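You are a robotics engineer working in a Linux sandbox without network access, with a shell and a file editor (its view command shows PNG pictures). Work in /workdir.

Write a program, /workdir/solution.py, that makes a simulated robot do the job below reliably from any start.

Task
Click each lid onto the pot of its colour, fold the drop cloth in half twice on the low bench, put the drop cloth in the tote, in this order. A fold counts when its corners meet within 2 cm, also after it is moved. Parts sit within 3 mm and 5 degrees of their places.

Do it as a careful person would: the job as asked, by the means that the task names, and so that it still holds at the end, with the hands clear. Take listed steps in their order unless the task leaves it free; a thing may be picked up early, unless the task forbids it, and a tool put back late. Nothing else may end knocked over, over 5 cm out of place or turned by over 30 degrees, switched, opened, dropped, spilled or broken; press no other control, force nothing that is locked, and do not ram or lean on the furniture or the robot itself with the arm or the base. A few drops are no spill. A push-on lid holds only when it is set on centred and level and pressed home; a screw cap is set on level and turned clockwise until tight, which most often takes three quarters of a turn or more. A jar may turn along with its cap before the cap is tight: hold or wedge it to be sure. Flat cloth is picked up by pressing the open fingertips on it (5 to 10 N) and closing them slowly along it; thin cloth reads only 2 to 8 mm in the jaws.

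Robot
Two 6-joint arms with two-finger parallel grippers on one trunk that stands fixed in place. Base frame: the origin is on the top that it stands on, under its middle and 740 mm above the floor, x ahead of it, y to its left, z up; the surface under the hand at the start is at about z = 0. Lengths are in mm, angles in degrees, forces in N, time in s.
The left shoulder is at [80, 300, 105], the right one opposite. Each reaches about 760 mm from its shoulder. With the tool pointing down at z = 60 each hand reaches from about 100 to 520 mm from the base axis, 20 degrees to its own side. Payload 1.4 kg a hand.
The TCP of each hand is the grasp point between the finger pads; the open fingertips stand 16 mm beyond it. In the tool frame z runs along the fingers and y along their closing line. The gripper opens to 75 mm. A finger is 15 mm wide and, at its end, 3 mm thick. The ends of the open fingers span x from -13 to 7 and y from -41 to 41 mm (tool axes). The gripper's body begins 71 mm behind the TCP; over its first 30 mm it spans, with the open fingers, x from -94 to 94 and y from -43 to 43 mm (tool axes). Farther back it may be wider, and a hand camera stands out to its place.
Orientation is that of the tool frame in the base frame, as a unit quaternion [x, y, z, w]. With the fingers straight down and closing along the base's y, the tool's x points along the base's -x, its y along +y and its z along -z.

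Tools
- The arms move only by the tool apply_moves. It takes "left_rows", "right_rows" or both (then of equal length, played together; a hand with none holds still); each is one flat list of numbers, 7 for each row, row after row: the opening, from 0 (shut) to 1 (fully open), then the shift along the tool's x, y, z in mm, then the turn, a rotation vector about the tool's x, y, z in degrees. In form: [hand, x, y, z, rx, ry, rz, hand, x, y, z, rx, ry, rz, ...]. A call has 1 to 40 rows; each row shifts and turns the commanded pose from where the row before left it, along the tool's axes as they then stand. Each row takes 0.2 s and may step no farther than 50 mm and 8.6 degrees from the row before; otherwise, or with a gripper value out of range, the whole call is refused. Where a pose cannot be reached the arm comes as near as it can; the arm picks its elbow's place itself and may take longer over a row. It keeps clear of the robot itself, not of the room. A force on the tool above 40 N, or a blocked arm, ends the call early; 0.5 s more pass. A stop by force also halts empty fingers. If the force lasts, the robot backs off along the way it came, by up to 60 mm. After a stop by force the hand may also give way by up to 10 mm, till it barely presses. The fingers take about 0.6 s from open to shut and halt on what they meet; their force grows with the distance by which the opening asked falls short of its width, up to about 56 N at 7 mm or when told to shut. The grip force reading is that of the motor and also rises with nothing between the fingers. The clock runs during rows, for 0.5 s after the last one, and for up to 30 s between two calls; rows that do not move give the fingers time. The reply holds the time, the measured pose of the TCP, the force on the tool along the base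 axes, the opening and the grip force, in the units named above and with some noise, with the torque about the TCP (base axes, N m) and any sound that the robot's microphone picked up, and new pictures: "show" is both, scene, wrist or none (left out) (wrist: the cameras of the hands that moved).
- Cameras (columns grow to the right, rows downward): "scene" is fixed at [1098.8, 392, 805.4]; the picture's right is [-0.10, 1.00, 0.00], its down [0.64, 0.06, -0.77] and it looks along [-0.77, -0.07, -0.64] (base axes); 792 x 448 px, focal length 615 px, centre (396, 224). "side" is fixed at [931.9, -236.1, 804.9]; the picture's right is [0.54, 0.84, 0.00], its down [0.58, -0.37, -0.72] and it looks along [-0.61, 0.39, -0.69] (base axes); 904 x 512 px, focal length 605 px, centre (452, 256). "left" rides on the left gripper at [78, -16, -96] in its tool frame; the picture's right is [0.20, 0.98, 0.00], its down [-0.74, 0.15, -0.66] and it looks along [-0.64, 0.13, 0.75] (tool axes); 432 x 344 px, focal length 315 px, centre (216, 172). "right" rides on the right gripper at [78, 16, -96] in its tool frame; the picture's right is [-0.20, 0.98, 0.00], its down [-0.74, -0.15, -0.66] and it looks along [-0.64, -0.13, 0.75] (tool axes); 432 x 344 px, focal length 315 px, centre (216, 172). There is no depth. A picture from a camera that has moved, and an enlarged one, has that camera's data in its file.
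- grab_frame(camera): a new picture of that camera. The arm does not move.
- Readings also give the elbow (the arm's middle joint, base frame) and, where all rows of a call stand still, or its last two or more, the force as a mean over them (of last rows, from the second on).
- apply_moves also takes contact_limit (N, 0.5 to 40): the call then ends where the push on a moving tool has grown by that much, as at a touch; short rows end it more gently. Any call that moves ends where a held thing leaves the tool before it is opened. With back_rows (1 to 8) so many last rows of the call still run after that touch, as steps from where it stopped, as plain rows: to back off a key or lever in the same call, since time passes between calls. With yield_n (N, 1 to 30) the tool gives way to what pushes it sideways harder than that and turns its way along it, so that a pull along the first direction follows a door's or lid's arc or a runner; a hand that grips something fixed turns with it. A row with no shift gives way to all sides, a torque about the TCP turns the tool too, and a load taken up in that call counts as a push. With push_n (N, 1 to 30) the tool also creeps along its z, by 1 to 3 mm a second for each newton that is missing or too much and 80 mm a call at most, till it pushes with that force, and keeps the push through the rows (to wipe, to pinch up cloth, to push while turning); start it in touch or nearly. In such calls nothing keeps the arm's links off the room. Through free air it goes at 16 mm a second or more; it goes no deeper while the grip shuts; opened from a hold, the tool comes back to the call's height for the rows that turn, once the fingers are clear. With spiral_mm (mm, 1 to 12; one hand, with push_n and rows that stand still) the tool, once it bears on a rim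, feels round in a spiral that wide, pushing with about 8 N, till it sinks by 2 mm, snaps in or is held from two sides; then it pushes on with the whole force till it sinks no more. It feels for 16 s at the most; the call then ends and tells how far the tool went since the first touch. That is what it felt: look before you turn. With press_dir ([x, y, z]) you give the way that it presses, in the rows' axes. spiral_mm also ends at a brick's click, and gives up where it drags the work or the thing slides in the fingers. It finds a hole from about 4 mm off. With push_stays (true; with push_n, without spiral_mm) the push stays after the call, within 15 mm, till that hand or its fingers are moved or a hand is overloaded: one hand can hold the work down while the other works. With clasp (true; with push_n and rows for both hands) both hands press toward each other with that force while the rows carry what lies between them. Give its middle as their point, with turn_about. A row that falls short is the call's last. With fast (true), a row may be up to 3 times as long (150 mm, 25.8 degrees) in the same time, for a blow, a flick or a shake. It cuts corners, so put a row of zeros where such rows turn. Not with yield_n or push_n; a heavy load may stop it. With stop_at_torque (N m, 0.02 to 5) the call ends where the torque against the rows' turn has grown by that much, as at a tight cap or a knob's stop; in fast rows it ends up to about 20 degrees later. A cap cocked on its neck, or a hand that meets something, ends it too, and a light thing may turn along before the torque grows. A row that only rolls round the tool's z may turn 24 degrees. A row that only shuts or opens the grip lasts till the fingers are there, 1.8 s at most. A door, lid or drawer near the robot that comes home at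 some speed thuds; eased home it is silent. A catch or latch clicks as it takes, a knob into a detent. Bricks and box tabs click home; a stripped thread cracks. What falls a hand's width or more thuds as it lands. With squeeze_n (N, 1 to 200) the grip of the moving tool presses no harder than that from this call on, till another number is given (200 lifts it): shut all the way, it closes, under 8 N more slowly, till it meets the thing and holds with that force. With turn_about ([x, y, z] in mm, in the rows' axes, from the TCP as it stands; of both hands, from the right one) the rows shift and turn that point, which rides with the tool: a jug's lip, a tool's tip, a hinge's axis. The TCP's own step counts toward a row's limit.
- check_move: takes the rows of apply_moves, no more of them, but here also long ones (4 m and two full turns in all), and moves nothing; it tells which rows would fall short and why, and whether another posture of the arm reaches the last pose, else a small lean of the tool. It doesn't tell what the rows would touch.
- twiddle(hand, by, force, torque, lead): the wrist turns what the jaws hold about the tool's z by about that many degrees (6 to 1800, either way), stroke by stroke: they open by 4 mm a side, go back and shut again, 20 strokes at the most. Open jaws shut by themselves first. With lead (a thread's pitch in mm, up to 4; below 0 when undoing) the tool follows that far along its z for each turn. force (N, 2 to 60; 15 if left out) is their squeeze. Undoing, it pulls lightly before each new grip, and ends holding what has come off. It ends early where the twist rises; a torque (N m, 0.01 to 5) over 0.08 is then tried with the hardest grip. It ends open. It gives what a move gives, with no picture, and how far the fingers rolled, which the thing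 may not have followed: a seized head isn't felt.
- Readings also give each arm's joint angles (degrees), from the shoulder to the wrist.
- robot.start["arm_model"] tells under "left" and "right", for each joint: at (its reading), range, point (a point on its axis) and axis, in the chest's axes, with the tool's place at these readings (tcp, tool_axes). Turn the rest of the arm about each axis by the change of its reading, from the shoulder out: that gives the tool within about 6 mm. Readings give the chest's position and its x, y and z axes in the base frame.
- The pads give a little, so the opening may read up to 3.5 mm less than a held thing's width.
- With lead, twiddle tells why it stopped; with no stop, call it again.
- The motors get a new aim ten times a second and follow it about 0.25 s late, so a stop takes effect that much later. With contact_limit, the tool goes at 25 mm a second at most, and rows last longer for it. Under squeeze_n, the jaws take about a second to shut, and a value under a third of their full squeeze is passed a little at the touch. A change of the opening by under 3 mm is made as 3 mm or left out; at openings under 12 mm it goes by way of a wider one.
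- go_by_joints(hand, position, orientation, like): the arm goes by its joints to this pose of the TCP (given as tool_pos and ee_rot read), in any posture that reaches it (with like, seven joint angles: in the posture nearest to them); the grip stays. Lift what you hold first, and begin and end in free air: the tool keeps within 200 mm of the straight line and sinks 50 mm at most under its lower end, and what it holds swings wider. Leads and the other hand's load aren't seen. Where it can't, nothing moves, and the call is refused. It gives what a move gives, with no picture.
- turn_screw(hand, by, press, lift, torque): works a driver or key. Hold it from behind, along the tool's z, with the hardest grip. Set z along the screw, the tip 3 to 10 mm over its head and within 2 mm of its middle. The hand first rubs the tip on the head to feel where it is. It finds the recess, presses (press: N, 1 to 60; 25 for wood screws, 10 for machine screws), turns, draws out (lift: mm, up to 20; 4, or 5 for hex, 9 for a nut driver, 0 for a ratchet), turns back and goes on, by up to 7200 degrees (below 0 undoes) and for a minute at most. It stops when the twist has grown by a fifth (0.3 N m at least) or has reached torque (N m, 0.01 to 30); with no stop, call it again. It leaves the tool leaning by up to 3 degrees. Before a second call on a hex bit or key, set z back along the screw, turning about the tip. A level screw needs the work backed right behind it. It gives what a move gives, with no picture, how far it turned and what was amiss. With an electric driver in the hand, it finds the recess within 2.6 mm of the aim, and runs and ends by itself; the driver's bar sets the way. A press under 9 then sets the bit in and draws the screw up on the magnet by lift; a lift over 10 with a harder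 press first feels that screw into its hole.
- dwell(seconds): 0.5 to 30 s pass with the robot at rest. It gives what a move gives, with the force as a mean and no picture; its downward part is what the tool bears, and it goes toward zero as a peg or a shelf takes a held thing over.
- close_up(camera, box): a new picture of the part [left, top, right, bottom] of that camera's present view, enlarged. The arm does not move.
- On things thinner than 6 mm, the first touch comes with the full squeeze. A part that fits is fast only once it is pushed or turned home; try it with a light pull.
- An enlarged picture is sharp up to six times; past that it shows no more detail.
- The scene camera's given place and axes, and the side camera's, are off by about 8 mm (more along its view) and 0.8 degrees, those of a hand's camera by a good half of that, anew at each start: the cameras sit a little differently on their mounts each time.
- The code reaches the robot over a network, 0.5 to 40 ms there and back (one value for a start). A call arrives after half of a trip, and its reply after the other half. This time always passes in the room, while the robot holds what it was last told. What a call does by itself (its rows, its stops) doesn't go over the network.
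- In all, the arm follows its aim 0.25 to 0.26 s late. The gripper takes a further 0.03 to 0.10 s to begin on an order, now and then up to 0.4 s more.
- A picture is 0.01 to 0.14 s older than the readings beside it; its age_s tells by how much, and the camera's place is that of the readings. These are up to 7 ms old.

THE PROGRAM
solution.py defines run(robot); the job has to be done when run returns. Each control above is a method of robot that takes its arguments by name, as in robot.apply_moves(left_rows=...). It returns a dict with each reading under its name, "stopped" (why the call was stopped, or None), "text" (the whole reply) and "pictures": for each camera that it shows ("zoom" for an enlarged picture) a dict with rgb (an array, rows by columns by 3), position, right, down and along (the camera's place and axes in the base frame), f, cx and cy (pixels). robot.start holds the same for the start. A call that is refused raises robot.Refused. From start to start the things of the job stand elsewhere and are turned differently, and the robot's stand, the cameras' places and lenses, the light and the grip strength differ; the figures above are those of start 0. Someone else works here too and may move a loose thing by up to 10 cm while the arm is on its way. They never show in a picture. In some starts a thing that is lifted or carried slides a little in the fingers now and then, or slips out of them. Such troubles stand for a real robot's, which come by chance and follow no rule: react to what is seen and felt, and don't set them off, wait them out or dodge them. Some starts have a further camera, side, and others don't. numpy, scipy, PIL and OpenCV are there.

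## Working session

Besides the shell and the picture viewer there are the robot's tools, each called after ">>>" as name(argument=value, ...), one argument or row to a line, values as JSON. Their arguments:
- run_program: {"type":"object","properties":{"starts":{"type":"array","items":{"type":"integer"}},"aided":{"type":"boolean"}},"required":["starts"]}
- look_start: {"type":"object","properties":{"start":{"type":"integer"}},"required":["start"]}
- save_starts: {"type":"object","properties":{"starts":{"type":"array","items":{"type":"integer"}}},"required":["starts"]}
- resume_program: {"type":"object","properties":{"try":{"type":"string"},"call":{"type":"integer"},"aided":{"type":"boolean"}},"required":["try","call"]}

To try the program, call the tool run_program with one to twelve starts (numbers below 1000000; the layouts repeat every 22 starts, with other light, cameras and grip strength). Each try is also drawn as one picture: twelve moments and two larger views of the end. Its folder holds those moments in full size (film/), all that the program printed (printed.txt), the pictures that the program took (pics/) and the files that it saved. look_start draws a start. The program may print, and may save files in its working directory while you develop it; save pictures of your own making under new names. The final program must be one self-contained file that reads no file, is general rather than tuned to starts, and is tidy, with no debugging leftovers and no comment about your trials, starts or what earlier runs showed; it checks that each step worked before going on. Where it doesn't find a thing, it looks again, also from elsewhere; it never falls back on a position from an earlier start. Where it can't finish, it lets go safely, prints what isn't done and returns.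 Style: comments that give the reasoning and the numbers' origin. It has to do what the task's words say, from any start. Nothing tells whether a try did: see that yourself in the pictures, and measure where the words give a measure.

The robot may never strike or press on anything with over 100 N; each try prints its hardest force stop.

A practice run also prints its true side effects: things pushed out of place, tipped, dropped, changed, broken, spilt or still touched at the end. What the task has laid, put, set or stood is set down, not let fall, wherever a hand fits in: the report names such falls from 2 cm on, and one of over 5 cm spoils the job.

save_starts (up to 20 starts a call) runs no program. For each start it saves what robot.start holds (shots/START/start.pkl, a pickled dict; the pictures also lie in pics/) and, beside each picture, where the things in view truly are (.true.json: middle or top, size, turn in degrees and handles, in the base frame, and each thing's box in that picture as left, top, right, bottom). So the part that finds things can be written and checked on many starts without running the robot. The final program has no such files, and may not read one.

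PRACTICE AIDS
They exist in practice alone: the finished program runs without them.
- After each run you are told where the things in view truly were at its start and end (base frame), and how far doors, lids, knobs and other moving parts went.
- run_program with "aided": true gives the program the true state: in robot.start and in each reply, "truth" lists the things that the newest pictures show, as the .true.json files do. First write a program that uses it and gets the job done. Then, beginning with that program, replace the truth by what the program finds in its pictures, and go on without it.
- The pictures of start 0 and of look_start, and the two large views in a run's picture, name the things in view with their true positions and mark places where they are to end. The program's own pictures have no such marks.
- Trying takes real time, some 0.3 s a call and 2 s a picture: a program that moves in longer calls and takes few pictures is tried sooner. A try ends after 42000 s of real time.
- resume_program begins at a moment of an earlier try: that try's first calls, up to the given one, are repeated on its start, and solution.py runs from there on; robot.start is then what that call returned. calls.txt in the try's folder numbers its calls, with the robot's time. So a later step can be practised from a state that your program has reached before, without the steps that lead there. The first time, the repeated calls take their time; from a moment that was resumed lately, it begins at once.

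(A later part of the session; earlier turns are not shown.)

```bash
cd /workdir; sed -n 271,500p src/i_fold.py | cut -c1-190; cat src/j_stow.py src/z_run.py | cut -c1-190
```

```text
        self.pat(lower)
        taken = {arm: self.take_stack(arm, lower[arm], nip(1, frame.side), spread=15, both_ways=True,
                                      fence=self.fence(arm, frame, width - 20))
                 for arm in (self.far, self.near)}
        for arm in self.arms:
            arm.hold.neat = arm.hold.fit = True
        see(self, 'nipped')
        return self.frame_of(taken)[1]

    def set_down_on(self, lower, shift=0.0):
        """Lets the held corners go onto these, which the last of the way may draw along."""
        def tips(up):
            return {arm: c.place + turn(2, c.inward) @ arm.hold.inset + shift + up * UP
                    for arm, c in lower.items()}

        self.carry({arm: [tip] for arm, tip in tips(18).items()}, speed=50, rest=1)
        for arm, corner in lower.items():
            lower[arm] = self.chart(self.hand_shot(arm), corner.place, 80, 0.75).stack(corner, 22) or corner
            see(self, 'near', arm, lower[arm], False)
        self.carry({arm: [tip] for arm, tip in tips(9).items()}, speed=50, rest=1)
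        for arm, tip in tips(7).items():
            self.settle(arm, tip, 2, 3)
            note('placed', arm.name, arm.tip - tip, 'yaw off', wrap(yaw_of(arm.pose[1]) - lower[arm].inward - arm.hold.yaw) / DEG, 'inset', arm.hold.inset, 'lower', lower[arm], 'clear', self
            see(self, 'placed', arm, lower[arm])
        see(self, 'placed')
        self.let_go(list(lower), 45)

    def pat(self, corners):
        """A pinch leaves its corner curled up. The hands stroke it outward and down."""
        def move(speed, *stops):
            self.carry({arm: [c.place + inset * along(c.inward) + up * UP for inset, up in stops]
                        for arm, c in corners.items()}, speed=speed, rest=1)

        self.set_jaws({arm: 14 for arm in corners}, 2)
        move(90, (46, 40), (44, 19))
        move(40, (20, 10), (14, 3))
        for arm in corners:
            self.bear(arm, -6 * UP)
            note('pat', arm.name, (arm.tip - corners[arm].place) @ turn(2, corners[arm].inward), self.reply[arm.name + '_force'])
            self.bear(arm, 0 * UP, 2)
        move(90, (12, 20), (12, 45))
        self.set_jaws({arm: 45 for arm in corners})

    # -- checking the corners ---------------------------------------------------

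    def measure_stack(self, arm, corner, layers):
        """A stack's corner as seen from above, with its top layer's if that shows."""
        self.set_jaws({arm: JAW})
        for distance, reach in ((220, 45), (340, 110), (220, 45)):
            shot = self.look_at(arm, corner.place + 20 * along(corner.inward), corner.inward,
                                self.drapes(35), distance)
            seen = shot and self.chart(shot, corner.place, reach + 80).stack(corner, reach)
            corner = seen or corner
            if seen and distance < 300:
                shot = self.enlarge(shot, box_corners(corner.place + 35 * along(corner.inward), [70, 70, 5]))
                chart = self.chart(shot, corner.place, 110, 0.5, layers * LAYER - 1)
                corner = chart.stack(corner, 15) or corner
                corner.top = chart.top_corner(corner)
                see(self, 'measured %s' % (None if corner.top is None else corner.top @ turn(2, corner.inward)), arm, corner, False)
                break
        return corner

    def check_stack(self, arm, corner, layers, allowed):
        """A top corner that seems short may only be curled up, so it is stroked flat and
        measured again."""
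        corner = self.measure_stack(arm, corner, layers)
        if corner.gap > allowed:
            with suppress(Trouble):
                arm.wish = self.approach(arm, corner, scoop(20), **ANY_SCOOP)[0]
                self.pat({arm: corner})
                corner = self.measure_stack(arm, corner, layers)
        # A top corner that does not show is likely turned over, unless the pictures never show it.
        self.doubts += corner.top is None
        if corner.gap > allowed and (corner.top is not None or self.doubts <= 3):
            self.begin_anew("the cloth's corners do not meet")
        return corner

    def begin_anew(self, why):
        """Gives up an attempt that has gone badly, if there is time for some more."""
        if self.reply["clock"] < 0.7 * PATIENCE:
            raise Trouble(why)

    def fold_once(self):
        """Gives the two pairs of open corners."""
        if self.stowed:
            self.take_out()
        frame = self.plan_fold()
        for _ in range(3):
            self.take_short_edge()
            save(self, 'short')
            lower = self.double_over(frame, WIDTH, self.strain_at_edge, both_ways=True)
            if lower:
                width = self.change_ends(lower)
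                save(self, 'nipped', width=width, frame=frame)
                lower = self.double_over(frame, width, self.strain_of_both_folds)
            if lower:
                break
        else:
            raise Trouble("the cloth's lower edge does not lie flat")
        self.set_down_on(lower, frame(0, OFFSET) - frame(0))
        see(self, 'folded')
        self.pat(lower)
        see(self, 'patted')
        self.carry({arm: [at_height(arm.tip, 110)] for arm in self.arms})
        self.among(self.drapes(50), lambda: self.park(lower[self.far].place[None], [self.far]))
        for arm in (self.near, self.far):
            lower[arm] = self.check_stack(self.near, lower[arm], 2, 22)
        save(self, 'once', lower=lower)
        return lower

    # -- the second fold ------------------------------------------------------

    def upright(self, arm, tip, yaw, last, beside=None, fence=None):
        """The posture for the fingertips at this place and about this yaw that tilts the hand
        least, and keeps off the other arm's posture or behind a fence."""
        off, tilt, way = grid(np.arange(-45, 46, 15), np.arange(0, 61, 6), np.arange(0, 360, 20))
        tools = (from_rotvec(np.cross(along(way * DEG), UP) * tilt[:, None] * DEG)
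                 @ tool_axes(yaw + off * DEG))
        # Out of reach, the hand stays short of the place.
        for short in (0, 15, 30, 45, 60):
            q = arm.for_tip(tip - short * unit(at_height(tip - arm.base, 0)), tools)
            cost = (np.abs(off) / 5 + tilt / 8 + shortfall(arm.room_in_joints(q) / DEG, 14, 5) / 2
                    + np.nan_to_num(norm(q - last)) / (30 * DEG))
            if fence is not None:
                cost += shortfall(norm(fence) - self.bulge(arm, tools, fence, 10), 90, 40) / 8
            good = np.isfinite(cost)
            q, cost = q[good], cost[good]
            if good.any():
                cost += shortfall(self.clearance(arm, q, 30, touch=30), 20, 5) / 3
                if beside is not None:
                    cost += shortfall(self.gap_between(arm, q, beside), 35, 5) / 3
            if np.isfinite(cost).any():
                return q[cost.argmin()]
        raise Trouble(f"the {arm.name} hand finds no room over the cloth")

    def turn_over(self, side, stops, speed=100):
        """Takes the held side through its stops: the far and the near hand's places, and how much
        of the turn is done. A nip stays untwisted if its hand makes a quarter turn on the way."""
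        far, near = self.far, self.near
        postures = {arm: [arm.q] for arm in (far, near)}
        for far_tip, near_tip, turned in stops:
            yaws = {arm: self.inward(arm, side) + 2 * turned * (side.yaw - self.inward(arm, side))
                    - side.side * np.pi / 2 for arm in postures}
            postures[far].append(self.upright(far, far_tip, yaws[far], postures[far][-1],
                                              fence=near_tip - far_tip))
            postures[near].append(self.upright(near, near_tip, yaws[near], postures[near][-1],
                                               beside=postures[far][-1]))
        paths = {arm: through(postures[arm], 10) for arm in postures}
        note('turn', stops[-1], 'gap', self.gap_between(far, paths[far], paths[near]).min(), [np.arccos(-a.forward(paths[a][9::10])[1][:, 2, 2]) / DEG for a in paths])
        if not self.follow(paths, speed, rest=1):
            raise Trouble(f"the cloth was not carried through: {self.stop}")

    def turn_side(self, side, stops):
        """The same for stops that are given from the side's frame."""
        self.turn_over(side, [(side(ahead, inset, up), side(ahead, HALF_LONG - inset, up), turned)
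                              for ahead, inset, up, turned in stops])

    def take_side(self, side, top):
        """Nips the far side's two corners: the open ones first, since the other pinch draws at
        the cloth and could part them. Gives the side's frame as seen."""
        far, near, pinch = self.far, self.near, nip(2, -side.side)
        corners = {arm: self.corner_of(arm, side, HALF_LONG) for arm in self.arms}
        between = nip(2, -side.side, 0 if top is None else 0.6 * top)
        corners[near] = self.take_stack(near, corners[near], between, layered=True, spread=15)
        place = pinch.place(corners[far])
        tool = self.plan_touch(far, place, corners[far].inward + pinch.yaw, spread=15,
                               opening=pinch.opening, alone=True)
        aside = self.upright(near, near.tip, yaw_of(near.pose[1]), near.q,
                             beside=far.for_tip(place + 20 * UP, tool))
        self.follow({near: joint_line(near.q, aside)}, 80)
        corners[far] = self.take_stack(far, corners[far], pinch, spread=15)
        side, width = self.frame_of(corners)
        return Frames(side(0, (width - HALF_LONG) / 2), side.yaw, side.side)

    def find_stacks(self, side):
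        """The hands creep down their arc while their cameras find the lower side's corners."""
        edge, found = Frames(side(DRAGGED), side.yaw + np.pi, -side.side), {}
        for stop in ARC_DOWN:
            self.turn_side(Frames(edge.origin, side.yaw, side.side), [stop])
            for arm in self.arms:
                expected = self.corner_of(arm, edge, HALF_LONG)
                seen = self.chart(self.hand_shot(arm), expected.place, 110, 1.0).stack(expected, 45)
                if seen:
                    found[arm] = seen
            if found:
                edge.origin = edge.origin + np.mean([
                    corner.place - self.corner_of(arm, edge, HALF_LONG).place for arm, corner in found.items()], 0)
            see(self, 'creep')
        return {arm: found.get(arm) or self.corner_of(arm, edge, HALF_LONG) for arm in self.arms}

    def fold_again(self, lower):
        side = self.take_side(self.side_of(self.frame_of(lower)[0]), lower[self.far].top)
        see(self, 'side')
        self.turn_side(side, SIDE_WAY)
        see(self, 'dragged')
        self.turn_side(Frames(side(DRAGGED), side.yaw, side.side), ARC_OVER)
        return self.end_fold(side)

    def end_fold(self, side):
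        far, near = self.far, self.near
        lower = self.find_stacks(side)
        # The open corners matter most, so the hands go by them.
        edge, width = self.frame_of(lower)
        edge.origin = edge(0, width - HALF_LONG)
        self.turn_side(edge, ARC_END)
        ahead, inset, up, _ = ARC_END[-1]
        tips = {far: edge(ahead, inset, up - 2), near: edge(ahead, HALF_LONG - inset, up - 2)}
        for arm, tip in tips.items():
            self.settle(arm, tip, 2, 3)
            note('placed', arm.name, arm.tip - tip, 'yaw off', wrap(yaw_of(arm.pose[1]) - lower[arm].inward) / DEG, 'level', np.arcsin(arm.pose[1][2, 1]) / DEG)
        see(self, 'placed')
        self.lift_off(self.arms)
        see(self, 'folded')
        self.pat({near: lower[near]})
        self.carry({arm: [at_height(arm.tip, 110)] for arm in self.arms})
        self.among(self.drapes(50), lambda: self.park(lower[far].place[None], [far]))
        see(self, 'squared')
        lower[near] = self.check_stack(near, lower[near], 4, GAP_ALLOWED)
        save(self, 'twice', lower=lower)
        return lower

    def lift_off(self, arms):
        """Opens the jaws just enough for the cloth to drop out, and draws the hands straight up."""
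        self.set_jaws({arm: 20 for arm in arms}, 2)
        for arm in arms:
            arm.hold = None
            arm.wish = arm.pose[1]
        self.carry({arm: [arm.tip + 45 * UP] for arm in arms}, speed=80)
        self.set_jaws({arm: 45 for arm in arms})


# ----------------------------------------------------------------------------
# Stowing: only one arm reaches into the tote. Hung from one hand the layers would fan out,
# so the hand drags the cloth over the rim, where friction keeps them together. It leads the
# cloth by the corner where both folds meet: the rim would part the layers of an open edge.
# ----------------------------------------------------------------------------

# A packet is the frame of the folded cloth's middle. Its leading corner lies at -QUARTER.
QUARTER = np.array([WIDTH / 4, HALF_LONG / 2])
TRAIL = heading(QUARTER)  # dragged, the cloth trails this far off the packet's way ahead
HITCH = 175.0  # and it turns like a trailer of this length
SWING = 72 * DEG  # pulled more sideways than this, it would fold over
# The fingertips' way from the tote's middle: toward its far wall, along it, and up. It enters at
# one end and swings the cloth round toward the other, till its long side lies along the tote's.
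# A lower hand would draw the tote along.
WAY_IN = ((-150, -95, 105), (-60, -95, 115), (25, -85, 110))
WAY_ROUND = ((75, -48, 90), (96, 40, 70), (88, 116, 30))


class Stower(Folder):
    def packet_of(self, lower):
        frame, width = self.frame_of(lower)
        return Frames(frame(-QUARTER[0], width / 2), frame.yaw, frame.side)

    @staticmethod
    def packet_corner(packet, side):
        """The leading corner (-1) or the open ones (1)."""
        return Corner(packet(*side * QUARTER), packet.yaw + packet.side * np.pi / 4 + np.pi * (side > 0))

    def tote_frame(self, side):
        """The tote's middle, with the way ahead to its far long wall."""
        ahead = self.tote.axes[:, 1] * np.sign(self.tote.axes[:, 1] @ (self.tote.place - self.middle))
        return Frames(at_height(self.tote.place, 0), heading(ahead), side)

    # -- lining the cloth up with the tote --------------------------------------

    def find_packet(self, expected):
        """The folded cloth as the fixed cameras show it, about there."""
        self.among(self.drapes(50), lambda: self.park(square_round(expected.origin, 120, 60, 0)))
        charts = [self.chart(shot, expected.origin, 270, 2.5, 2 * LAYER)
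                  for shot in self.fixed_shots(box_corners(expected.origin, [250, 250, 5]))]
        ahead, across, turned = grid(*[np.arange(-100, 101, 5)] * 2, np.arange(-69, 70, 3) * DEG)
        packets = Frames(expected(ahead, across), expected.yaw + turned, expected.side)
        pairs = [(QUARTER * (out + at * out[::-1]) - 9 * out, QUARTER * (out + at * out[::-1]) + 9 * out)
                 for out in RING[::12, :2] for at in np.linspace(-0.8, 0.8, 7)]
        fits = outline_fits(charts, packets, pairs)
        best = fits > fits.max() - 1
        note('packet', fits.max(), best.sum(), packets.origin[best].mean(0), packets.yaw[best].mean() / DEG, 'expected', expected.origin, expected.yaw / DEG)
        if fits.max() < 9:
            return expected
        return Frames(packets.origin[best].mean(0), packets.yaw[best].mean(), expected.side)

    def make_room(self, packet):
        """Slides the cloth to where its leading corner is easy to take, and the others have room
        to swing round the trailer's axle."""
        x, y = grid(*[np.arange(-200, 201, 20)] * 2)
        shifts = np.c_[x, y, 0 * x]
        corners = self.packet_corner(Frames(packet.origin + shifts, packet.yaw + 0 * x, packet.side), -1)
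        places = scoop(26).place(corners)
        cost = (self.strain_at_bench(self.stower, places, corners.inward, 20, True, 69, alone=True)[0] / 2
                + shortfall(self.room(places + HITCH * along(corners.inward), 30), 185, 0) / 4
                + norm(shifts) / 40 + 3 * shifts.any(1))
        note('room', cost[len(cost) // 2], cost.min(), shifts[cost.argmin()])
        return self.shove(packet, shifts[cost.argmin()]) if cost.min() < cost[len(cost) // 2] else packet

    def shove(self, packet, shift):
        """The near hand's fingertips press on the cloth ahead of its middle, and slide it."""
        arm = self.near
        yaw, lean = grid(np.arange(0, 360, 10), np.arange(-10, 41, 5))
        tips = packet.origin + 3 * LAYER * UP + 30 * unit(shift) + np.linspace(0 * shift, shift, 9)
        low, high = (arm.for_tip(tips + up * UP, tool_axes(yaw * DEG, lean * DEG)[:, None]) for up in (0, 40))
        cost = (shortfall(np.minimum(arm.room_in_joints(low), arm.room_in_joints(high)).min(1) / DEG, 20, 5) / 2
                + shortfall(self.clearance(arm, low, JAW, touch=30).min(1), 25, 8) / 3 + np.abs(lean) / 4)
        best = cost.argmin()
        note('shove', shift, 'cost', cost[best], yaw[best], lean[best])
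        if np.isinf(cost[best]):
            return packet
        self.set_jaws({arm: 30})
        self.among(self.drapes(35), lambda: self.travel(arm, high[best, 0]))
        self.follow({arm: joint_line(arm.q, low[best, 0])}, 60, rest=1)
        # Under 10 N the cloth drags on the bench with about 4 N.
        self.bear(arm, 3 * unit(shift) - 10 * UP)
        self.follow({arm: low[best]}, 100, rest=1)
        note('shoved', arm.tip - tips[-1], self.reply[arm.name + '_force'])
        self.bear(arm, 0 * UP, 2)
        self.dip(arm, -50)
        see(self, 'shoved')
        return self.find_packet(Frames(packet.origin + shift, packet.yaw, packet.side))

    def way_to_tote(self, tip, tail, tote):
        """The hand's stops, round the cloth till that trails behind it, and on over the rim."""
        stops = [at_height(tip, 15)]
        for goal in WAY_IN:
            while tote.measure(stops[-1])[0] < goal[0] - 25 and len(stops) < 30:
                pull = heading(stops[-1] - tail)
                tip = stops[-1] + 50 * along(pull + np.clip(wrap(heading(tote(*goal) - stops[-1]) - pull), -SWING, SWING))
                tail = tip + HITCH * unit(at_height(tail - tip, 0))
                stops.append(at_height(tip, np.clip(150 - self.from_tote(tip), 28, goal[2])))
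        return stops

    # -- over the rim -----------------------------------------------------------

    def drag(self, arm, stops, tail):
        """Leads the cloth through these stops. The hand turns along with the cloth, whose tail
        is at first in this place. Gives where it is then."""
        tip, postures = arm.tip, [arm.q]
        for stop in stops:
            for tip in np.linspace(tip, stop, 10):
                tail = tip + HITCH * unit(at_height(tail - tip, 0))
            postures.append(self.upright(arm, stop, heading(tail - tip) + arm.hold.yaw, postures[-1]))
        note('clear', self.clearance(arm, through(postures, 12), touch=30).min())
        if not self.follow({arm: through(postures, 12)}, 90, rest=1):
            raise Trouble(f"the cloth was not carried through: {self.stop}")
        see(self, 'stow')
        return tail

    def cloth_on_rim(self):
        """How long a part of the tote's rim shows its colour to no fixed camera."""
        tote, middle = self.tote, Tote.HALF - Tote.WALL / 2
        turning = np.array([(1, 1), (-1, 1), (-1, -1), (1, -1), (1, 1)]) * middle
        rim = tote.place + np.c_[through(turning, 25), np.full(100, Tote.HEIGHT)] @ tote.axes.T
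        seen, blue = np.zeros((2, 100), bool)
        for shot in self.fixed_shots(box_corners(tote.place + 30 * UP, [220, 200, 30])):
            keep(self, shot, 'rim')
            near = rim[:, None] + np.vstack([4 * RING[::12], 9 * RING[::12], -8 * UP])
            seen |= shot.sees(rim)
            blue |= shot.sees(rim) & (shot.sample(shot.scores["blue"], near).max(1) > 0.4)
        note('rim', seen.sum(), np.flatnonzero(seen & ~blue))
        return (seen & ~blue).mean() * 4 * middle.sum()

    def stow(self, lower):
        """Puts the folded cloth in the tote, and sees that its corners still meet. Gives what is amiss."""
        self.look_for_tote()
        arm, packet = self.stower, self.make_room(self.find_packet(self.packet_of(lower)))
        corner, tote = self.packet_corner(packet, -1), self.tote_frame(packet.side)
        # The hand faces away from its base when it is over the tote.
        back = along(corner.inward) @ (tote(*WAY_IN[0]) - arm.base) < 0
        corner = self.take_stack(arm, corner, scoop(26, np.pi * back), layered=True, spread=20)
        see(self, 'scooped')
        tail = arm.tip + HITCH * along(corner.inward)
        stops = self.way_to_tote(arm.tip, tail, tote)
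        note('way', np.array(stops).round().tolist())
        tail = self.drag(arm, stops, tail)
        self.find_tote(self.tote.place)
        tote = self.tote_frame(packet.side)
        tail = self.drag(arm, [tote(*stop) for stop in WAY_ROUND], tail)
        # Raising the hand draws the cloth's tail in.
        for up in (130, 170):
            if self.cloth_on_rim() <= 25:
                break
            self.drag(arm, [at_height(arm.tip, up), arm.tip], tail)
        yaw = heading(tail - arm.tip) - packet.side * TRAIL
        packet = Frames(at_height(arm.tip + 125 * unit(tail - arm.tip), 0), yaw, packet.side)
        self.lift_off([arm])
        self.stowed = True
        self.carry({arm: [at_height(arm.tip - 30 * unit(at_height(arm.tip - arm.base, 0)), 130)]})
        save(self, 'in', packet=packet)
        self.look_for_tote()
        see(self, 'stowed')
        gap = self.check_stack(arm, self.packet_corner(packet, 1), 4, GAP_ALLOWED).gap
        self.look_for_tote()
        see(self, 'end')
        if self.cloth_on_rim() > 25:
            self.begin_anew("the cloth hangs over the tote's rim")
            return ["the cloth hangs over the tote's rim"]
        return [] if gap <= GAP_ALLOWED else ["the cloth's corners are not seen to meet"]


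# ----------------------------------------------------------------------------
# The job
# ----------------------------------------------------------------------------

def put_cloth_away(worker):
    """Gives what could not be done. After a setback the cloth is taken up as it lies."""
    for attempt in itertools.count(1):
        try:
            if not any(arm.hold for arm in worker.arms):
                worker.look_for_tote()
            return worker.stow(worker.fold_again(worker.fold_once()))
        except SETBACKS as trouble:
            note('TROUBLE', trouble, '' if isinstance(trouble, Trouble) else traceback.format_exc())
            see(worker, 'trouble')
            last = worker.reply["clock"] > PATIENCE or attempt > 60
            with suppress(*SETBACKS):
                worker.regroup(last)
            if last:
                return [f"the cloth is not folded and stowed: {trouble}"]


def do_job(worker):
    """Gives what could not be done."""
    for _ in range(3):
        with suppress(*SETBACKS):
            worker.survey()
            break
    else:
        return ["the whole job, since the cameras do not find the pots"]
    undone = worker.fit_lids()
    save(worker, 'lids')
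    return undone + put_cloth_away(worker)


def run(robot):
    undone = do_job(Stower(robot))
    print("Not done: " + "; ".join(undone) if undone else "Done.")
```

```bash
cd /workdir; cat src/e_lids.py | cut -c1-190; grep -n "def " src/d_survey.py src/c_sight.py | cut -c1-150
```

```text
# ----------------------------------------------------------------------------
# The lids
# ----------------------------------------------------------------------------

LID_JAW = 64.0  # 7 mm of air on each side of a lid, and still clear of its neighbours
RIM = BOARD_TOP + Pot.HEIGHT
SINK = 7.0  # a centred lid drops this far over the rim; the snap is one more mm
MOST_LEAN = 47 * DEG  # a hand that leans more has its camera too low to see the lid from above


def lid_grip(foot, axes, yaw, lean):
    """Fingertip place and tool axes that hold a lid by its wall, the tips 2 mm above its
    foot. The pads' middle line slants 15 degrees to the tool."""
    ahead = 5 * np.tan(np.asarray(lean) - 15 * DEG)[..., None]
    return foot + (along(yaw) * ahead + 2 * UP) @ axes.T, axes @ tool_axes(yaw, lean)


class HeldLid(Lid):
    """A lid in the fingers; grip is its foot and its axes in the tool's frame."""

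    def __init__(self, lid, arm):
        super().__init__(lid.colour, lid.place, [1.5, 1.5, 1.5, 2 * DEG, 2 * DEG, 1e-4])
        place, tool = arm.pose
        # Shutting centres the lid between the pads.
        self.grip = (lid.place - place) @ tool * [1, 0, 1], tool.T @ lid.axes

    def ride(self, shot):
        axis = shot.tool @ self.grip[1][:, 2]
        tilt = unit(np.cross(UP, axis)) * np.arccos(np.clip(axis[2], -1, 1))
        self.pose.expected[:] = self.pose.value[:] = np.r_[shot.tcp + shot.tool @ self.grip[0], tilt]

    def measure(self, shot):
        """Takes the grip from the picture, since the lid may have slid. False if it is gone."""
        for reach in (6, 16):
            self.ride(shot)
            self.pose.give[:5] = np.repeat([reach / 4, reach / 3 * DEG], [3, 2])
            if quality(lock_on(shot, [self], [self.pose], reach)) > 0.5:
                self.grip = (self.place - shot.tcp) @ shot.tool, shot.tool.T @ self.axes
                return True
        return False

    def level_at(self, foot, yaw):
        """The hand's pose that holds the lid level, with its foot there."""
        tool = self.grip[1].T
        tool = turn(2, yaw + np.pi / 2 - heading(tool[:, 1])) @ tool
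        return foot - tool @ self.grip[0], tool


class LidFitter(Surveyor):
    def look_closely(self, arm, held=None):
        """A picture that ties the arm to the pots and lids right where it is."""
        shot = self.hand_shot(arm)
        shot.play.value[:] = arm.local
        shot.update()
        if held:
            held.ride(shot)
        if self.align(shot, 10, [held] if held else []):
            arm.local = shot.play.value.copy()
        return shot

    def plan_lid(self, lid, pot, tried):
        """The arm, the lean and the two yaws with the most room at the lid and at the pot."""
        yaws = np.arange(-180, 180, 10) * DEG
        best = None
        for arm, lean in itertools.product(self.arms, np.arange(-20, 61, 5) * DEG):
            costs = []
            for foot, axes, ignore in ((lid.place, lid.axes, [lid]),
                                       (at_height(pot.place, RIM - SINK), np.eye(3), [lid, pot])):
                tip, tool = lid_grip(foot, axes, yaws, lean + 0 * yaws)
                q = np.array([arm.for_tip(tip + up * UP, tool) for up in (0, 45, 75 - foot[2])])
                room = arm.room_in_joints(q).min(0) / DEG
                gap = self.clearance(arm, q[:2], LID_JAW, ignore, touch=4).min(0)
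                cost = np.maximum(12 - room, 0) + np.maximum(10 - gap, 0)
                cost += 2 * np.abs(q[0, :, 4]) + 1.5 * np.abs(q[0, :, 5])
                costs.append(np.where((room > 2.5) & (gap > 1), cost, np.inf))
            # A retry takes the lid another way.
            for tried_arm, tried_lean, tried_yaw in tried:
                costs[0] += 15 * (tried_arm is arm and abs(tried_lean - lean) < 8 * DEG) * (
                    np.abs(yaws - tried_yaw) < 25 * DEG)
            total = costs[0][:, None] + costs[1] + np.abs(yaws[:, None] - yaws)
            pick, place = np.unravel_index(total.argmin(), total.shape)
            cost = total.min() + abs(lean / DEG - 5) / 4 + norm(self.board - arm.base) / 15
            if np.isfinite(cost) and (best is None or cost < best[0]):
                best = cost, arm, lean, yaws[pick], yaws[place]
        if best is None:
            raise Trouble(f"the {lid.colour} lid lies out of reach")
        return best[1:]

    def pick_lid(self, arm, lid, yaw, lean):
        self.set_jaws({arm: LID_JAW})
        tip, tool = lid_grip(lid.place, lid.axes, yaw, lean)
        self.travel(arm, arm.for_tip(tip + 45 * lid.axes[:, 2], tool))
        earlier = [s for s in self.sightings if s.body is lid]
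        for above in (18, 0):
            shot = self.look_closely(arm)
            seen = match_all(shot, [lid], 4, self.bodies)
            note('lid seen', quality(seen), lid.place, lid.pose.value[3:5] / DEG)
            if quality(seen) > 0.4:
                adjust(earlier + seen, [lid.pose])
            elif above or lean < MOST_LEAN:
                raise Trouble(f"the {lid.colour} lid is not where it was")
            tip, tool = lid_grip(lid.place, lid.axes, yaw, lean)
            self.straight(arm, tip + above * lid.axes[:, 2] - tool @ TIP, tool, speed=45)
        self.settle(arm, tip, 2.5)
        held = HeldLid(lid, arm)
        self.set_jaws({arm: 0}, 5)
        self.wait(arm, 1)
        note('grip', arm.opening, arm.tip - tip)
        if not 43 < arm.opening < 53:
            raise Trouble(f"the fingers missed the {lid.colour} lid")
        return held

    def off_pot(self, arm, held, pot):
        """Looks, and gives the way from the lid's foot to the middle of the pot's rim."""
        shot = self.look_closely(arm, held)
        if arm.opening < 40 or not held.measure(shot):
            raise Trouble(f"the {held.colour} lid has slipped out")
        # The pot as this very picture shows it: what errors remain then cancel out.
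        seen = Pot(pot.colour, pot.place, [0.5, 0.5, 0.2, 1e-4, 1e-4, 1e-4])
        others = [body for body in self.bodies if body is not pot] + [held]
        sightings = trace([shot], seen, others, 3)
        if sightings and sightings[0].visible > 20 and quality(sightings) < 0.3:
            raise Trouble(f"the {held.colour} pot is not where it was")
        note('off pot', at_height(seen.place, RIM) - held.place, 'tilt', held.axes[:2, 2] / DEG, 'grip', held.grip[0])
        return at_height(seen.place, RIM) - held.place

    def dip(self, arm, depth):
        """Lowers the hand by the shoulder alone. That arc is nearly upright, and no other
        joint stirs in its friction."""
        step = depth / -arm.jacobian(arm.q, arm.tip)[2, 1]
        lead = np.sign(depth) * arm.friction(arm.q)[1]
        aim = arm.aim + np.eye(6)[1] * (step + lead - arm.lead[1])
        arm.lead[1] = lead
        self.send({arm: np.linspace(arm.aim, aim, 6)[1:]})

    def set_lid_on(self, arm, held, pot, yaw):
        """Centres the lid just above the rim and lets it down, till it drops over the rim."""
        for _ in range(5):
            for _ in range(6):
                shift = self.off_pot(arm, held, pot) + 3.5 * UP
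                tilt = norm(held.axes[:2, 2])
                if tilt > 3.2 * DEG or norm(shift) > 7:
                    self.straight(arm, *held.level_at(held.place + shift + UP, yaw), speed=30)
                elif norm(shift[:2]) > 0.9 or abs(shift[2]) > 2.5:
                    self.settle(arm, arm.tip + shift * [1, 1, abs(shift[2]) > 1.5], 0.6)
                else:
                    break
            self.dip(arm, 3.5 - shift[2] + SINK + 6)
            if self.off_pot(arm, held, pot)[2] > SINK / 2:
                return
            self.dip(arm, -SINK - 7)
        raise Trouble(f"the {held.colour} lid does not go over the rim")

    def press_home(self, arm, most):
        """Presses ever harder till the snap is heard."""
        self.sounds = ""
        for force in range(6, most + 1, 4):
            if not self.bear(arm, -force * UP):
                return "snap" in self.sounds
            if "snap" in self.sounds:
                break
        note('pressed', force, self.reply[arm.name + '_force'], self.sounds)
        self.bear(arm, 0 * UP)
        return "snap" in self.sounds

    def lid_on_pot(self, arm, pot):
        """The lid as seen on its pot, or None if it does not sit there, centred and level."""
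        lid = Lid(pot.colour, at_height(pot.place, RIM - SINK), [2, 2, 2, 3 * DEG, 3 * DEG, 1e-4])
        shot = self.look_closely(arm, None)
        sure = quality(lock_on(shot, [lid], [lid.pose], 6))
        off = lid.place - at_height(pot.place, RIM - SINK)
        note('on pot', sure, off, lid.pose.value[3:5] / DEG)
        sits = norm(off[:2]) < 3 and abs(off[2]) < 3 and norm(lid.axes[:2, 2]) < 5 * DEG
        return lid if sure > 0.5 and sits else None

    def press_with_fingertips(self, arm, lid):
        """A push on the lid's middle levels it, which the rigid grip may have kept it from."""
        self.set_jaws({arm: 0}, 4)
        top, tool = lid.place + Lid.HEIGHT * UP, arm.pose[1]
        self.straight(arm, top + 6 * UP - tool @ TIP, speed=40)
        self.settle(arm, top + 4 * UP, 1.5)
        self.dip(arm, 10)
        snapped = self.press_home(arm, 34)
        self.dip(arm, -28)
        self.set_jaws({arm: LID_JAW}, 3)
        return snapped

    def fit_lid(self, colour, tried):
        if colour not in self.lids or colour not in self.pots:
            raise Trouble(f"the {colour} lid or its pot is not in sight")
        lid, pot = self.lids[colour], self.pots[colour]
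        arm, lean, yaw, pot_yaw = self.plan_lid(lid, pot, tried)
        tried.append((arm, lean, yaw))
        note(colour, arm.name, lean / DEG, yaw / DEG, pot_yaw / DEG)
        self.park(square_round(self.board, 160, 40, 20), [self.other(arm)])
        try:
            held = self.pick_lid(arm, lid, yaw, lean)
            del self.lids[colour]
            self.things = self.bodies
            if lean > MOST_LEAN and self.bring_nearer(arm, lid):
                raise Trouble(f"the {colour} lid has to be taken anew")
            self.carry_lid(arm, held, lid, pot, pot_yaw)
            snapped = self.press_home(arm, 26)
        finally:
            self.set_jaws({arm: LID_JAW}, 3)
            self.dip(arm, -np.clip(85 - arm.tip[2], 5, 70))
        lid = self.lid_on_pot(arm, pot)
        for _ in range(2):
            if lid and not snapped:
                snapped = self.press_with_fingertips(arm, lid)
                lid = self.lid_on_pot(arm, pot)
        if not snapped:
            raise Trouble(f"the {colour} lid has not snapped on")
        self.capped[colour] = lid or Lid(colour, at_height(pot.place, RIM - SINK), Lid.GIVE)
        self.things = self.bodies

    def pass_through(self, arm, *poses):
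        lines = [pose_line(a, b) for a, b in zip((arm.pose, *poses), poses)]
        self.follow({arm: np.vstack([arm.inverse(*line) for line in lines])}, 90)

    def bring_nearer(self, arm, lid):
        """Sets the held lid down on a free spot of the board, tilted as it was. False if there is none."""
        (middle, yaw), (place, tool) = self.board_pose, arm.pose
        across = along(yaw + np.pi / 2)
        spots = at_height(middle + 42 * np.sign(across @ self.lid_side) * across
                          + np.outer(np.arange(-110, 111, 10), along(yaw)),
                          BOARD_TOP + 2 + Lid.RADIUS * norm(lid.axes[:2, 2]))
        turns = from_rotvec(np.outer(heading(spots - arm.base) - heading(lid.place - arm.base), UP))
        places, tools = spots + turns @ (place - lid.place), turns @ tool
        q = arm.inverse(places, tools)
        free = (arm.room_in_joints(q) > 8 * DEG) & (self.clearance(arm, q, LID_JAW, touch=4) > 2)
        for other in self.lids.values():
            free &= norm(spots - other.place) > 68
        note('nearer', free.astype(int))
        if not free.any():
            return False
        best = np.where(free, np.abs(norm(spots - arm.base) - 450), np.inf).argmin()
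        self.pass_through(arm, (place + 45 * UP, tool), (places[best] + 30 * UP, tools[best]),
                          (places[best], tools[best]))
        return True

    def carry_lid(self, arm, held, lid, pot, yaw):
        """Brings the lid onto its pot; if that fails, back down where it came from."""
        start = arm.pose
        above = RIM + 16
        lift = max(above + 25 * norm(lid.axes[:2, 2]) - lid.place[2], 12)
        raised = start[0] + lift * UP, start[1]
        try:
            self.pass_through(arm, raised, held.level_at(at_height(pot.place, above), yaw))
            self.set_lid_on(arm, held, pot, yaw)
        except Trouble:
            if arm.opening > 40:
                self.pass_through(arm, (arm.pose[0] + 12 * UP, arm.pose[1]), raised, start)
            raise

    def fit_lids(self):
        """Gives what could not be done."""
        undone = []
        for colour in sorted(HUES, key=lambda c: norm(self.pots[c].place) if c in self.pots else 0):
            tried = []
            for tries_left in range(7, -1, -1):
                try:
                    self.fit_lid(colour, tried)
                    break
                except SETBACKS as trouble:
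                    note('trouble:', trouble, '' if isinstance(trouble, Trouble) else traceback.format_exc())
                    if not tries_left:
                        undone.append(f"the {colour} lid is not on: {trouble}")
                    with suppress(*SETBACKS):
                        self.look_again(min(self.arms, key=lambda arm: norm(arm.base - self.board)))
        return undone
src/d_survey.py:16:    def distance(points):
src/d_survey.py:23:    def __init__(self, shot):
src/d_survey.py:27:    def place(self):
src/d_survey.py:31:    def axes(self):
src/d_survey.py:35:    def twists(self):
src/d_survey.py:41:def sight_fingers(shots):
src/d_survey.py:66:def densest(shots, colours, size):
src/d_survey.py:78:def square_round(centre, half, step, z):
src/d_survey.py:83:def quality(sightings):
src/d_survey.py:93:def trace(shots, body, known, reach):
src/d_survey.py:101:def seek(shots, colour, kind, places, known):
src/d_survey.py:128:def seek_tote(shot, around):
src/d_survey.py:140:    def __init__(self, robot):
src/d_survey.py:153:    def bodies(self):
src/d_survey.py:159:    def fixed_shots(self, points=None):
src/d_survey.py:174:    def hand_shot(self, arm):
src/d_survey.py:180:    def enlarge(self, shot, points):
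src/d_survey.py:188:    def blocked(self, arm, q, points):
src/d_survey.py:199:    def park(self, points, arms=None):
src/d_survey.py:217:    def refit(self, rounds=3):
src/d_survey.py:222:    def align(self, shot, reach, others=()):
src/d_survey.py:241:    def discover(self, shots, around, span=260):
src/d_survey.py:255:    def add_shot(self, shot, reach, around):
src/d_survey.py:264:    def viewpoints(self, arm, targets, count):
src/d_survey.py:290:    def calibrate(self, arm, board):
src/d_survey.py:310:    def rematch(self, shots):
src/d_survey.py:318:    def find_lids(self, shots):
src/d_survey.py:330:    def find_tote(self, around):
src/d_survey.py:346:    def survey(self):
src/d_survey.py:374:    def board_pose(self):
src/d_survey.py:384:    def look_again(self, arm):
src/c_sight.py:14:def colour_scores(rgb):
src/c_sight.py:23:def colour_tints(rgb):
src/c_sight.py:34:def shifts(directions):
src/c_sight.py:39:def turns(axes, points):
src/c_sight.py:47:    def __init__(self, picture):
src/c_sight.py:52:    def scores(self):
src/c_sight.py:56:    def tints(self):
src/c_sight.py:60:    def hide(self, centres, radii, parts):
src/c_sight.py:70:    def sees(self, points):
src/c_sight.py:75:    def __init__(self, picture, errors, arms):
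src/c_sight.py:83:    def update(self):
src/c_sight.py:94:    def __init__(self, picture, arm, other):
src/c_sight.py:107:    def update(self):
src/c_sight.py:123:    def __init__(self, colour, place, give, yaw=0.0):
src/c_sight.py:128:    def place(self):
src/c_sight.py:132:    def axes(self):
src/c_sight.py:136:    def twists(self):
src/c_sight.py:139:    def hides(self, points, eye):
src/c_sight.py:148:    def distance(self, points):
src/c_sight.py:153:    def arc(radius, z, chosen, up=0):
src/c_sight.py:168:    def settle(self):
src/c_sight.py:174:    def outline(self, eye):
src/c_sight.py:180:    def pattern(cls, towards):
src/c_sight.py:193:    def outline(self, eye):
src/c_sight.py:204:    def pattern(cls, towards):
src/c_sight.py:215:    def outline(self, eye):
src/c_sight.py:226:    def pattern(cls, towards):
src/c_sight.py:234:    def hides(self, points, eye):
src/c_sight.py:237:    def distance(self, points):
src/c_sight.py:246:def pattern_fit(shot, colour, kind, places, yaw=0.0):
src/c_sight.py:258:    def __init__(self, shot, body, points, pixels, normals, noise=1.0):
src/c_sight.py:264:    def share(self):
src/c_sight.py:267:    def misfit(self):
src/c_sight.py:281:    def of_points(cls, shot, body, points, pixels, noise):
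src/c_sight.py:286:def match_outline(shot, body, others, reach):
src/c_sight.py:305:    def profile(image, steps):
src/c_sight.py:328:def match_all(shot, bodies, reach, others=()):
src/c_sight.py:333:def adjust(sightings, unknowns, rounds=3):
src/c_sight.py:358:def lock_on(shot, bodies, unknowns, reach, others=()):
src/c_sight.py:366:def rough_shift(shot, bodies, reach):
```

```bash
cd /workdir; sed -n 130,400p src/d_survey.py | cut -c1-170
```

```text
    yaws = np.arange(-90, 90, 6) * DEG
    fits = np.array([pattern_fit(shot, "blue", Tote, places, yaw) for yaw in yaws])
    yaw, place = np.unravel_index(fits.argmax(), fits.shape)
    tote = Tote("blue", places[place], Tote.GIVE, yaws[yaw])
    sightings = lock_on(shot, [tote], [tote.pose], 22)
    share = sightings[0].share if sightings else 0
    return tote, share * min(1, fits.max() + 0.3)


class Surveyor(Mover):
    def __init__(self, robot):
        super().__init__(robot)
        pictures = robot.start["pictures"]
        self.cameras = {name: Unknown(np.repeat([7, 12, 0.6 * DEG], [2, 1, 3]))
                        for name in ("scene", "side") if name in pictures}
        self.wide = {name: FixedShot(pictures[name], errors, ())
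                     for name, errors in self.cameras.items()}
        self.mounts = {arm: HandShot(pictures[arm.name], arm, self.other(arm)) for arm in self.arms}
        self.pots, self.lids, self.capped, self.tote = {}, {}, {}, None
        self.board, self.lid_side = None, np.zeros(3)  # about its middle; from pots to lids
        self.sightings = []

    @property
    def bodies(self):
        return [*self.pots.values(), *self.lids.values(), *self.capped.values(),
                *([self.tote] if self.tote else [])]

    # -- taking pictures ------------------------------------------------------

    def fixed_shots(self, points=None):
        """A picture from each fixed camera, enlarged to these points if any are given."""
        shots = []
        for name, wide in self.wide.items():
            if points is None:
                picture = self.robot.grab_frame(camera=name)["pictures"][name]
            else:
                wide.update()
                box = wide.box_round(points)
                if not box:
                    continue
                picture = self.robot.close_up(camera=name, box=box)["pictures"]["zoom"]
            shots.append(FixedShot(picture, wide.errors, self.arms))
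        return shots

    def hand_shot(self, arm):
        """A row at rest lets the arm settle, and gives picture and readings together."""
        self.take(self.robot.apply_moves(**{arm.name + "_rows": [arm.grip] + [0.0] * 6},
                                         show="wrist"))
        return HandShot(self.reply["pictures"][arm.name], arm, self.other(arm))

    def enlarge(self, shot, points):
        """A new picture of a hand's camera, of just these points of its last one."""
        box = shot.box_round(points)
        if not box:
            return shot
        picture = self.robot.close_up(camera=shot.arm.name, box=box)["pictures"]["zoom"]
        return HandShot(picture, shot.arm, self.other(shot.arm))

    def blocked(self, arm, q, points):
        """The share of the fixed cameras' lines of sight to the points that the arm cuts."""
        centres, radii = arm.bulk(q)
        centres, radii = centres[..., radii > 12, None, :], radii[radii > 12, None]
        cut = []
        for wide in self.wide.values():
            rays = unit(points - wide.place)
            miss = norm(np.cross(centres - wide.place, rays))
            cut.append((miss < radii + 20).any(-2).mean(-1))
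        return np.mean(cut, 0)

    def park(self, points, arms=None):
        """Draws the arms in, out of the fixed cameras' way to these points."""
        for arm in arms or self.arms:
            yaws, postures = grid(np.arange(0, 121, 15) * arm.side, np.arange(3))
            bends = np.array([[-32, 12, -10], [-12, -8, -10], [15, -20, -10]])[postures]
            q = arm.true_angles(np.c_[yaws, bends, 0 * yaws, 0 * yaws] * DEG)
            q = np.vstack([arm.q, q[self.is_free(arm, q)]])
            cost = self.blocked(arm, q, points) + 0.012 * norm(q - arm.q)
            cost += (arm.forward(q)[0][:, 2] < 135) | (q[:, 0] * arm.side < -5 * DEG)
            for k in np.argsort(cost)[:12]:
                if k == 0:
                    break
                path = self.route(arm, q[k])
                if path is not None and self.follow({arm: path}, 260):
                    break

    # -- calibration ----------------------------------------------------------

    def refit(self, rounds=3):
        unknowns = {u: None for s in self.sightings for u in (*s.shot.twists, *s.body.twists)}
        if unknowns:
            adjust(self.sightings, list(unknowns), rounds)

    def align(self, shot, reach, others=()):
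        """Lays a new picture on the known things, from up to so many mm off. Gives the
        sightings that fit, and leaves the shot's own pose there."""
        own = shot.play if isinstance(shot, HandShot) else shot.errors
        give, before = own.give, own.value.copy()
        if isinstance(shot, HandShot):
            own.give = np.full(6, max(reach / 25, 0.3) * DEG)
        if reach > 14:
            scale = min(shot.mm_per_pixel(body.place) for body in self.bodies)
            adjust(rough_shift(shot, self.bodies, min(reach / scale, 75)), [own])
        found = lock_on(shot, self.bodies, [own], min(reach, 14), others)
        own.give = give
        found = [s for s in found if s.share > 0.5]
        if sum(len(s.points) for s in found) < 25:
            own.value[:] = before
            shot.update()
            return []
        return found

    def discover(self, shots, around, span=260):
        """Adds the missing pots and lids that these pictures show."""
        for colour in [colour for colour in HUES if colour not in self.capped]:
            kinds = {kind: known for kind, known in ((Pot, self.pots), (Lid, self.lids))
                     if colour not in known}
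            while kinds:
                body, sure = max((seek(shots, colour, kind, square_round(around, span, 5, z),
                                       self.bodies) for kind in kinds for z in kind.LEVELS),
                                 key=lambda pair: pair[1] - 0.002 * abs(pair[0].place[2] - BOARD_TOP)
                                 if pair[0] else 0)
                if sure < 0.6:
                    break
                kinds.pop(type(body))[colour] = body

    def add_shot(self, shot, reach, around):
        found = self.align(shot, reach) if self.bodies else []
        if found or not self.pots:
            self.discover([shot], around)
            found = [s for s in match_all(shot, self.bodies, 3) if s.share > 0.5]
        self.sightings += found
        self.refit()
        return bool(found)

    def viewpoints(self, arm, targets, count):
        """Postures, as unlike each other as can be, whose camera looks at a target from
        free air. The fingers leave the picture's upper third free."""
        random = np.random.default_rng(int(self.reply["clock"]))
        q = random.uniform([-110, -25, -55, -60, -40, -100], [110, 70, 45, -6, 40, 100],
                           (30000, 6)) * DEG
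        place, tool = arm.forward(q)
        shot = self.mounts[arm]
        eye = place + tool @ shot.mount[0]
        sight = tool @ (shot.ray(shot.size * [0.5, 0.24]) @ shot.tool)
        chosen = []
        for target in targets:
            way = target - eye
            good = ((unit(way) * sight).sum(1) > np.cos(9 * DEG)) & (place[:, 2] < 300)
            good = np.flatnonzero(good & (way[:, 2] < -0.35 * norm(way)))
            good = good[np.argsort(norm(way[good]))][:250]
            good = good[self.is_free(arm, q[good], 30)]
            if len(good):
                chosen.append(q[good])
        result = [chosen[0][0]] if chosen else []
        for k in range(1, count if chosen else 0):
            options = chosen[k % len(chosen)]
            apart = norm((options[:, None] - np.array(result)) * [1, 2, 2, 2, 1.5, 0.8]).min(1)
            result.append(options[apart.argmax()])
        return result

    def calibrate(self, arm, board):
        targets = [board + 20 * UP] + ([self.tote.place + 30 * UP] if self.tote else [])
        targets.sort(key=lambda target: norm(target - arm.base))
        targets = [target for target in targets if norm(target - arm.base) < 1200]
        views = self.viewpoints(arm, targets, 10)
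        shots = []
        while views:
            # The nearest target first, while the errors are still large; then the shortest way.
            q = views.pop(int(np.argmin([norm(v - arm.q) for v in views])) if shots else 0)
            path = self.route(arm, q)
            if path is None or not self.follow({arm: path}, 260):
                continue
            shot = self.hand_shot(arm)
            if self.add_shot(shot, 70 if len(shots) < 2 else 35, board):
                shots.append(shot)
        if len(shots) < 4:
            raise Trouble(f"the {arm.name} hand's camera finds too little to calibrate on")
        self.sightings += sight_fingers(shots)
        arm.blur = 2.0

    def rematch(self, shots):
        """Matches the pictures anew, now that they fit together."""
        self.sightings = [s for s in self.sightings
                          if isinstance(s.body, Fingers) or s.shot not in shots]
        for shot in shots:
            self.sightings += [s for s in match_all(shot, self.bodies, 3) if s.share > 0.5]
        self.refit()

    def find_lids(self, shots):
        """One picture cannot tell a lid's height, so they are sought again in all together."""
        self.sightings = [s for s in self.sightings if s.body not in self.lids.values()]
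        self.lids = {}
        near = sorted(shots, key=lambda shot: shot.mm_per_pixel(self.board))
        self.discover([shot for shot in near if shot.shows(self.board, -150)][:10], self.board, 320)
        self.rematch(shots)
        for lid in self.lids.values():
            lid.settle()
        self.rematch(shots)
        self.things = self.bodies

    def find_tote(self, around):
        """Whether the fixed cameras show the tote about there."""
        shots = self.fixed_shots(box_corners(around + 30 * UP, [280, 260, 30]))
        found, sure = max((seek_tote(shot, around) for shot in shots), key=lambda pair: pair[1],
                          default=(None, 0))
        if sure > 0.5:
            self.things = [thing for thing in self.things if thing is not self.tote] + [found]
            self.tote = found
            for shot in shots:
                for reach in (20, 10, 4):
                    seen = match_all(shot, [found], reach)
                    adjust(self.sightings + seen, [found.pose, *self.cameras.values()], 2)
                self.sightings += seen
        note('tote', sure, found and found.place)
        return sure > 0.5

    def survey(self):
        """Finds the things, and on them the errors of the cameras and the arms, from scratch."""
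        self.pots, self.lids, self.tote, self.sightings, self.things = {}, {}, None, [], [Clutter]
        for errors in (*self.cameras.values(), self.left.errors, self.right.errors):
            errors.value[:] = 0
        x, y = grid(np.arange(200, 651, 75), np.arange(-600, 851, 75))
        self.park(np.c_[x, y, 0 * x])
        shots = self.fixed_shots()
        board = densest(shots, ("red", "yellow", "green"), 110)
        tote = densest(shots, ("blue",), 90)
        self.park(np.vstack([square_round(board, 160, 40, 20), square_round(tote, 150, 100, 30)]))

        shots = self.fixed_shots(box_corners(board + 30 * UP, [260, 220, 30]))
        for shot in sorted(shots, key=lambda s: s.mm_per_pixel(board) / s.axes[2, 2] ** 2):
            self.add_shot(shot, 45, board)
        if self.pots:
            board = at_height(np.mean([body.place for body in self.bodies], 0), 0)
        self.board = board
        self.find_tote(tote)
        for arm in sorted(self.arms, key=lambda arm: norm(arm.base - board)):
            self.calibrate(arm, board)
            self.park(square_round(board, 160, 40, 20), [arm])
        self.find_lids(list({s.shot: None for s in self.sightings}))
        if self.pots and self.lids:
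            self.lid_side = unit(np.median([lid.place for lid in self.lids.values()], 0)
                                 - np.mean([pot.place for pot in self.pots.values()], 0))

    @property
    def board_pose(self):
        """The board's middle and yaw. The pots stand in a row along it, 36 mm off its middle,
        and the lids lie on the other side."""
        places = at_height([pot.place for pot in self.pots.values()] or [self.board], 0)
        if len(places) < len(HUES):
            return self.board, 0.0
        row = np.linalg.svd(places - places.mean(0))[2][0]
        across = np.cross(UP, row)
        return places.mean(0) + 36 * np.sign(across @ self.lid_side) * across, heading(row)

    def look_again(self, arm):
        """Finds pots and loose lids anew, with the fixed cameras and from four sides with
        this arm's. What the older pictures told of the cameras and arms is kept."""
        self.things = [Clutter]
        self.park(square_round(self.board, 200, 40, 20))
        shots = self.fixed_shots(box_corners(self.board + 30 * UP, [320, 280, 30]))
        for q in self.viewpoints(arm, [self.board], 4):
            path = self.route(arm, q)
            if path is not None and self.follow({arm: path}, 260):
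                shots.append(self.hand_shot(arm))
        self.pots = {}  # the old ones stay in the old pictures; the board may have shifted since
        for colour, lid in self.capped.items():
            self.capped[colour] = Lid(colour, lid.place, [20, 20, 1, DEG, DEG, 1e-4])
            trace(shots, self.capped[colour], [], 12)
        self.find_lids(shots)
```

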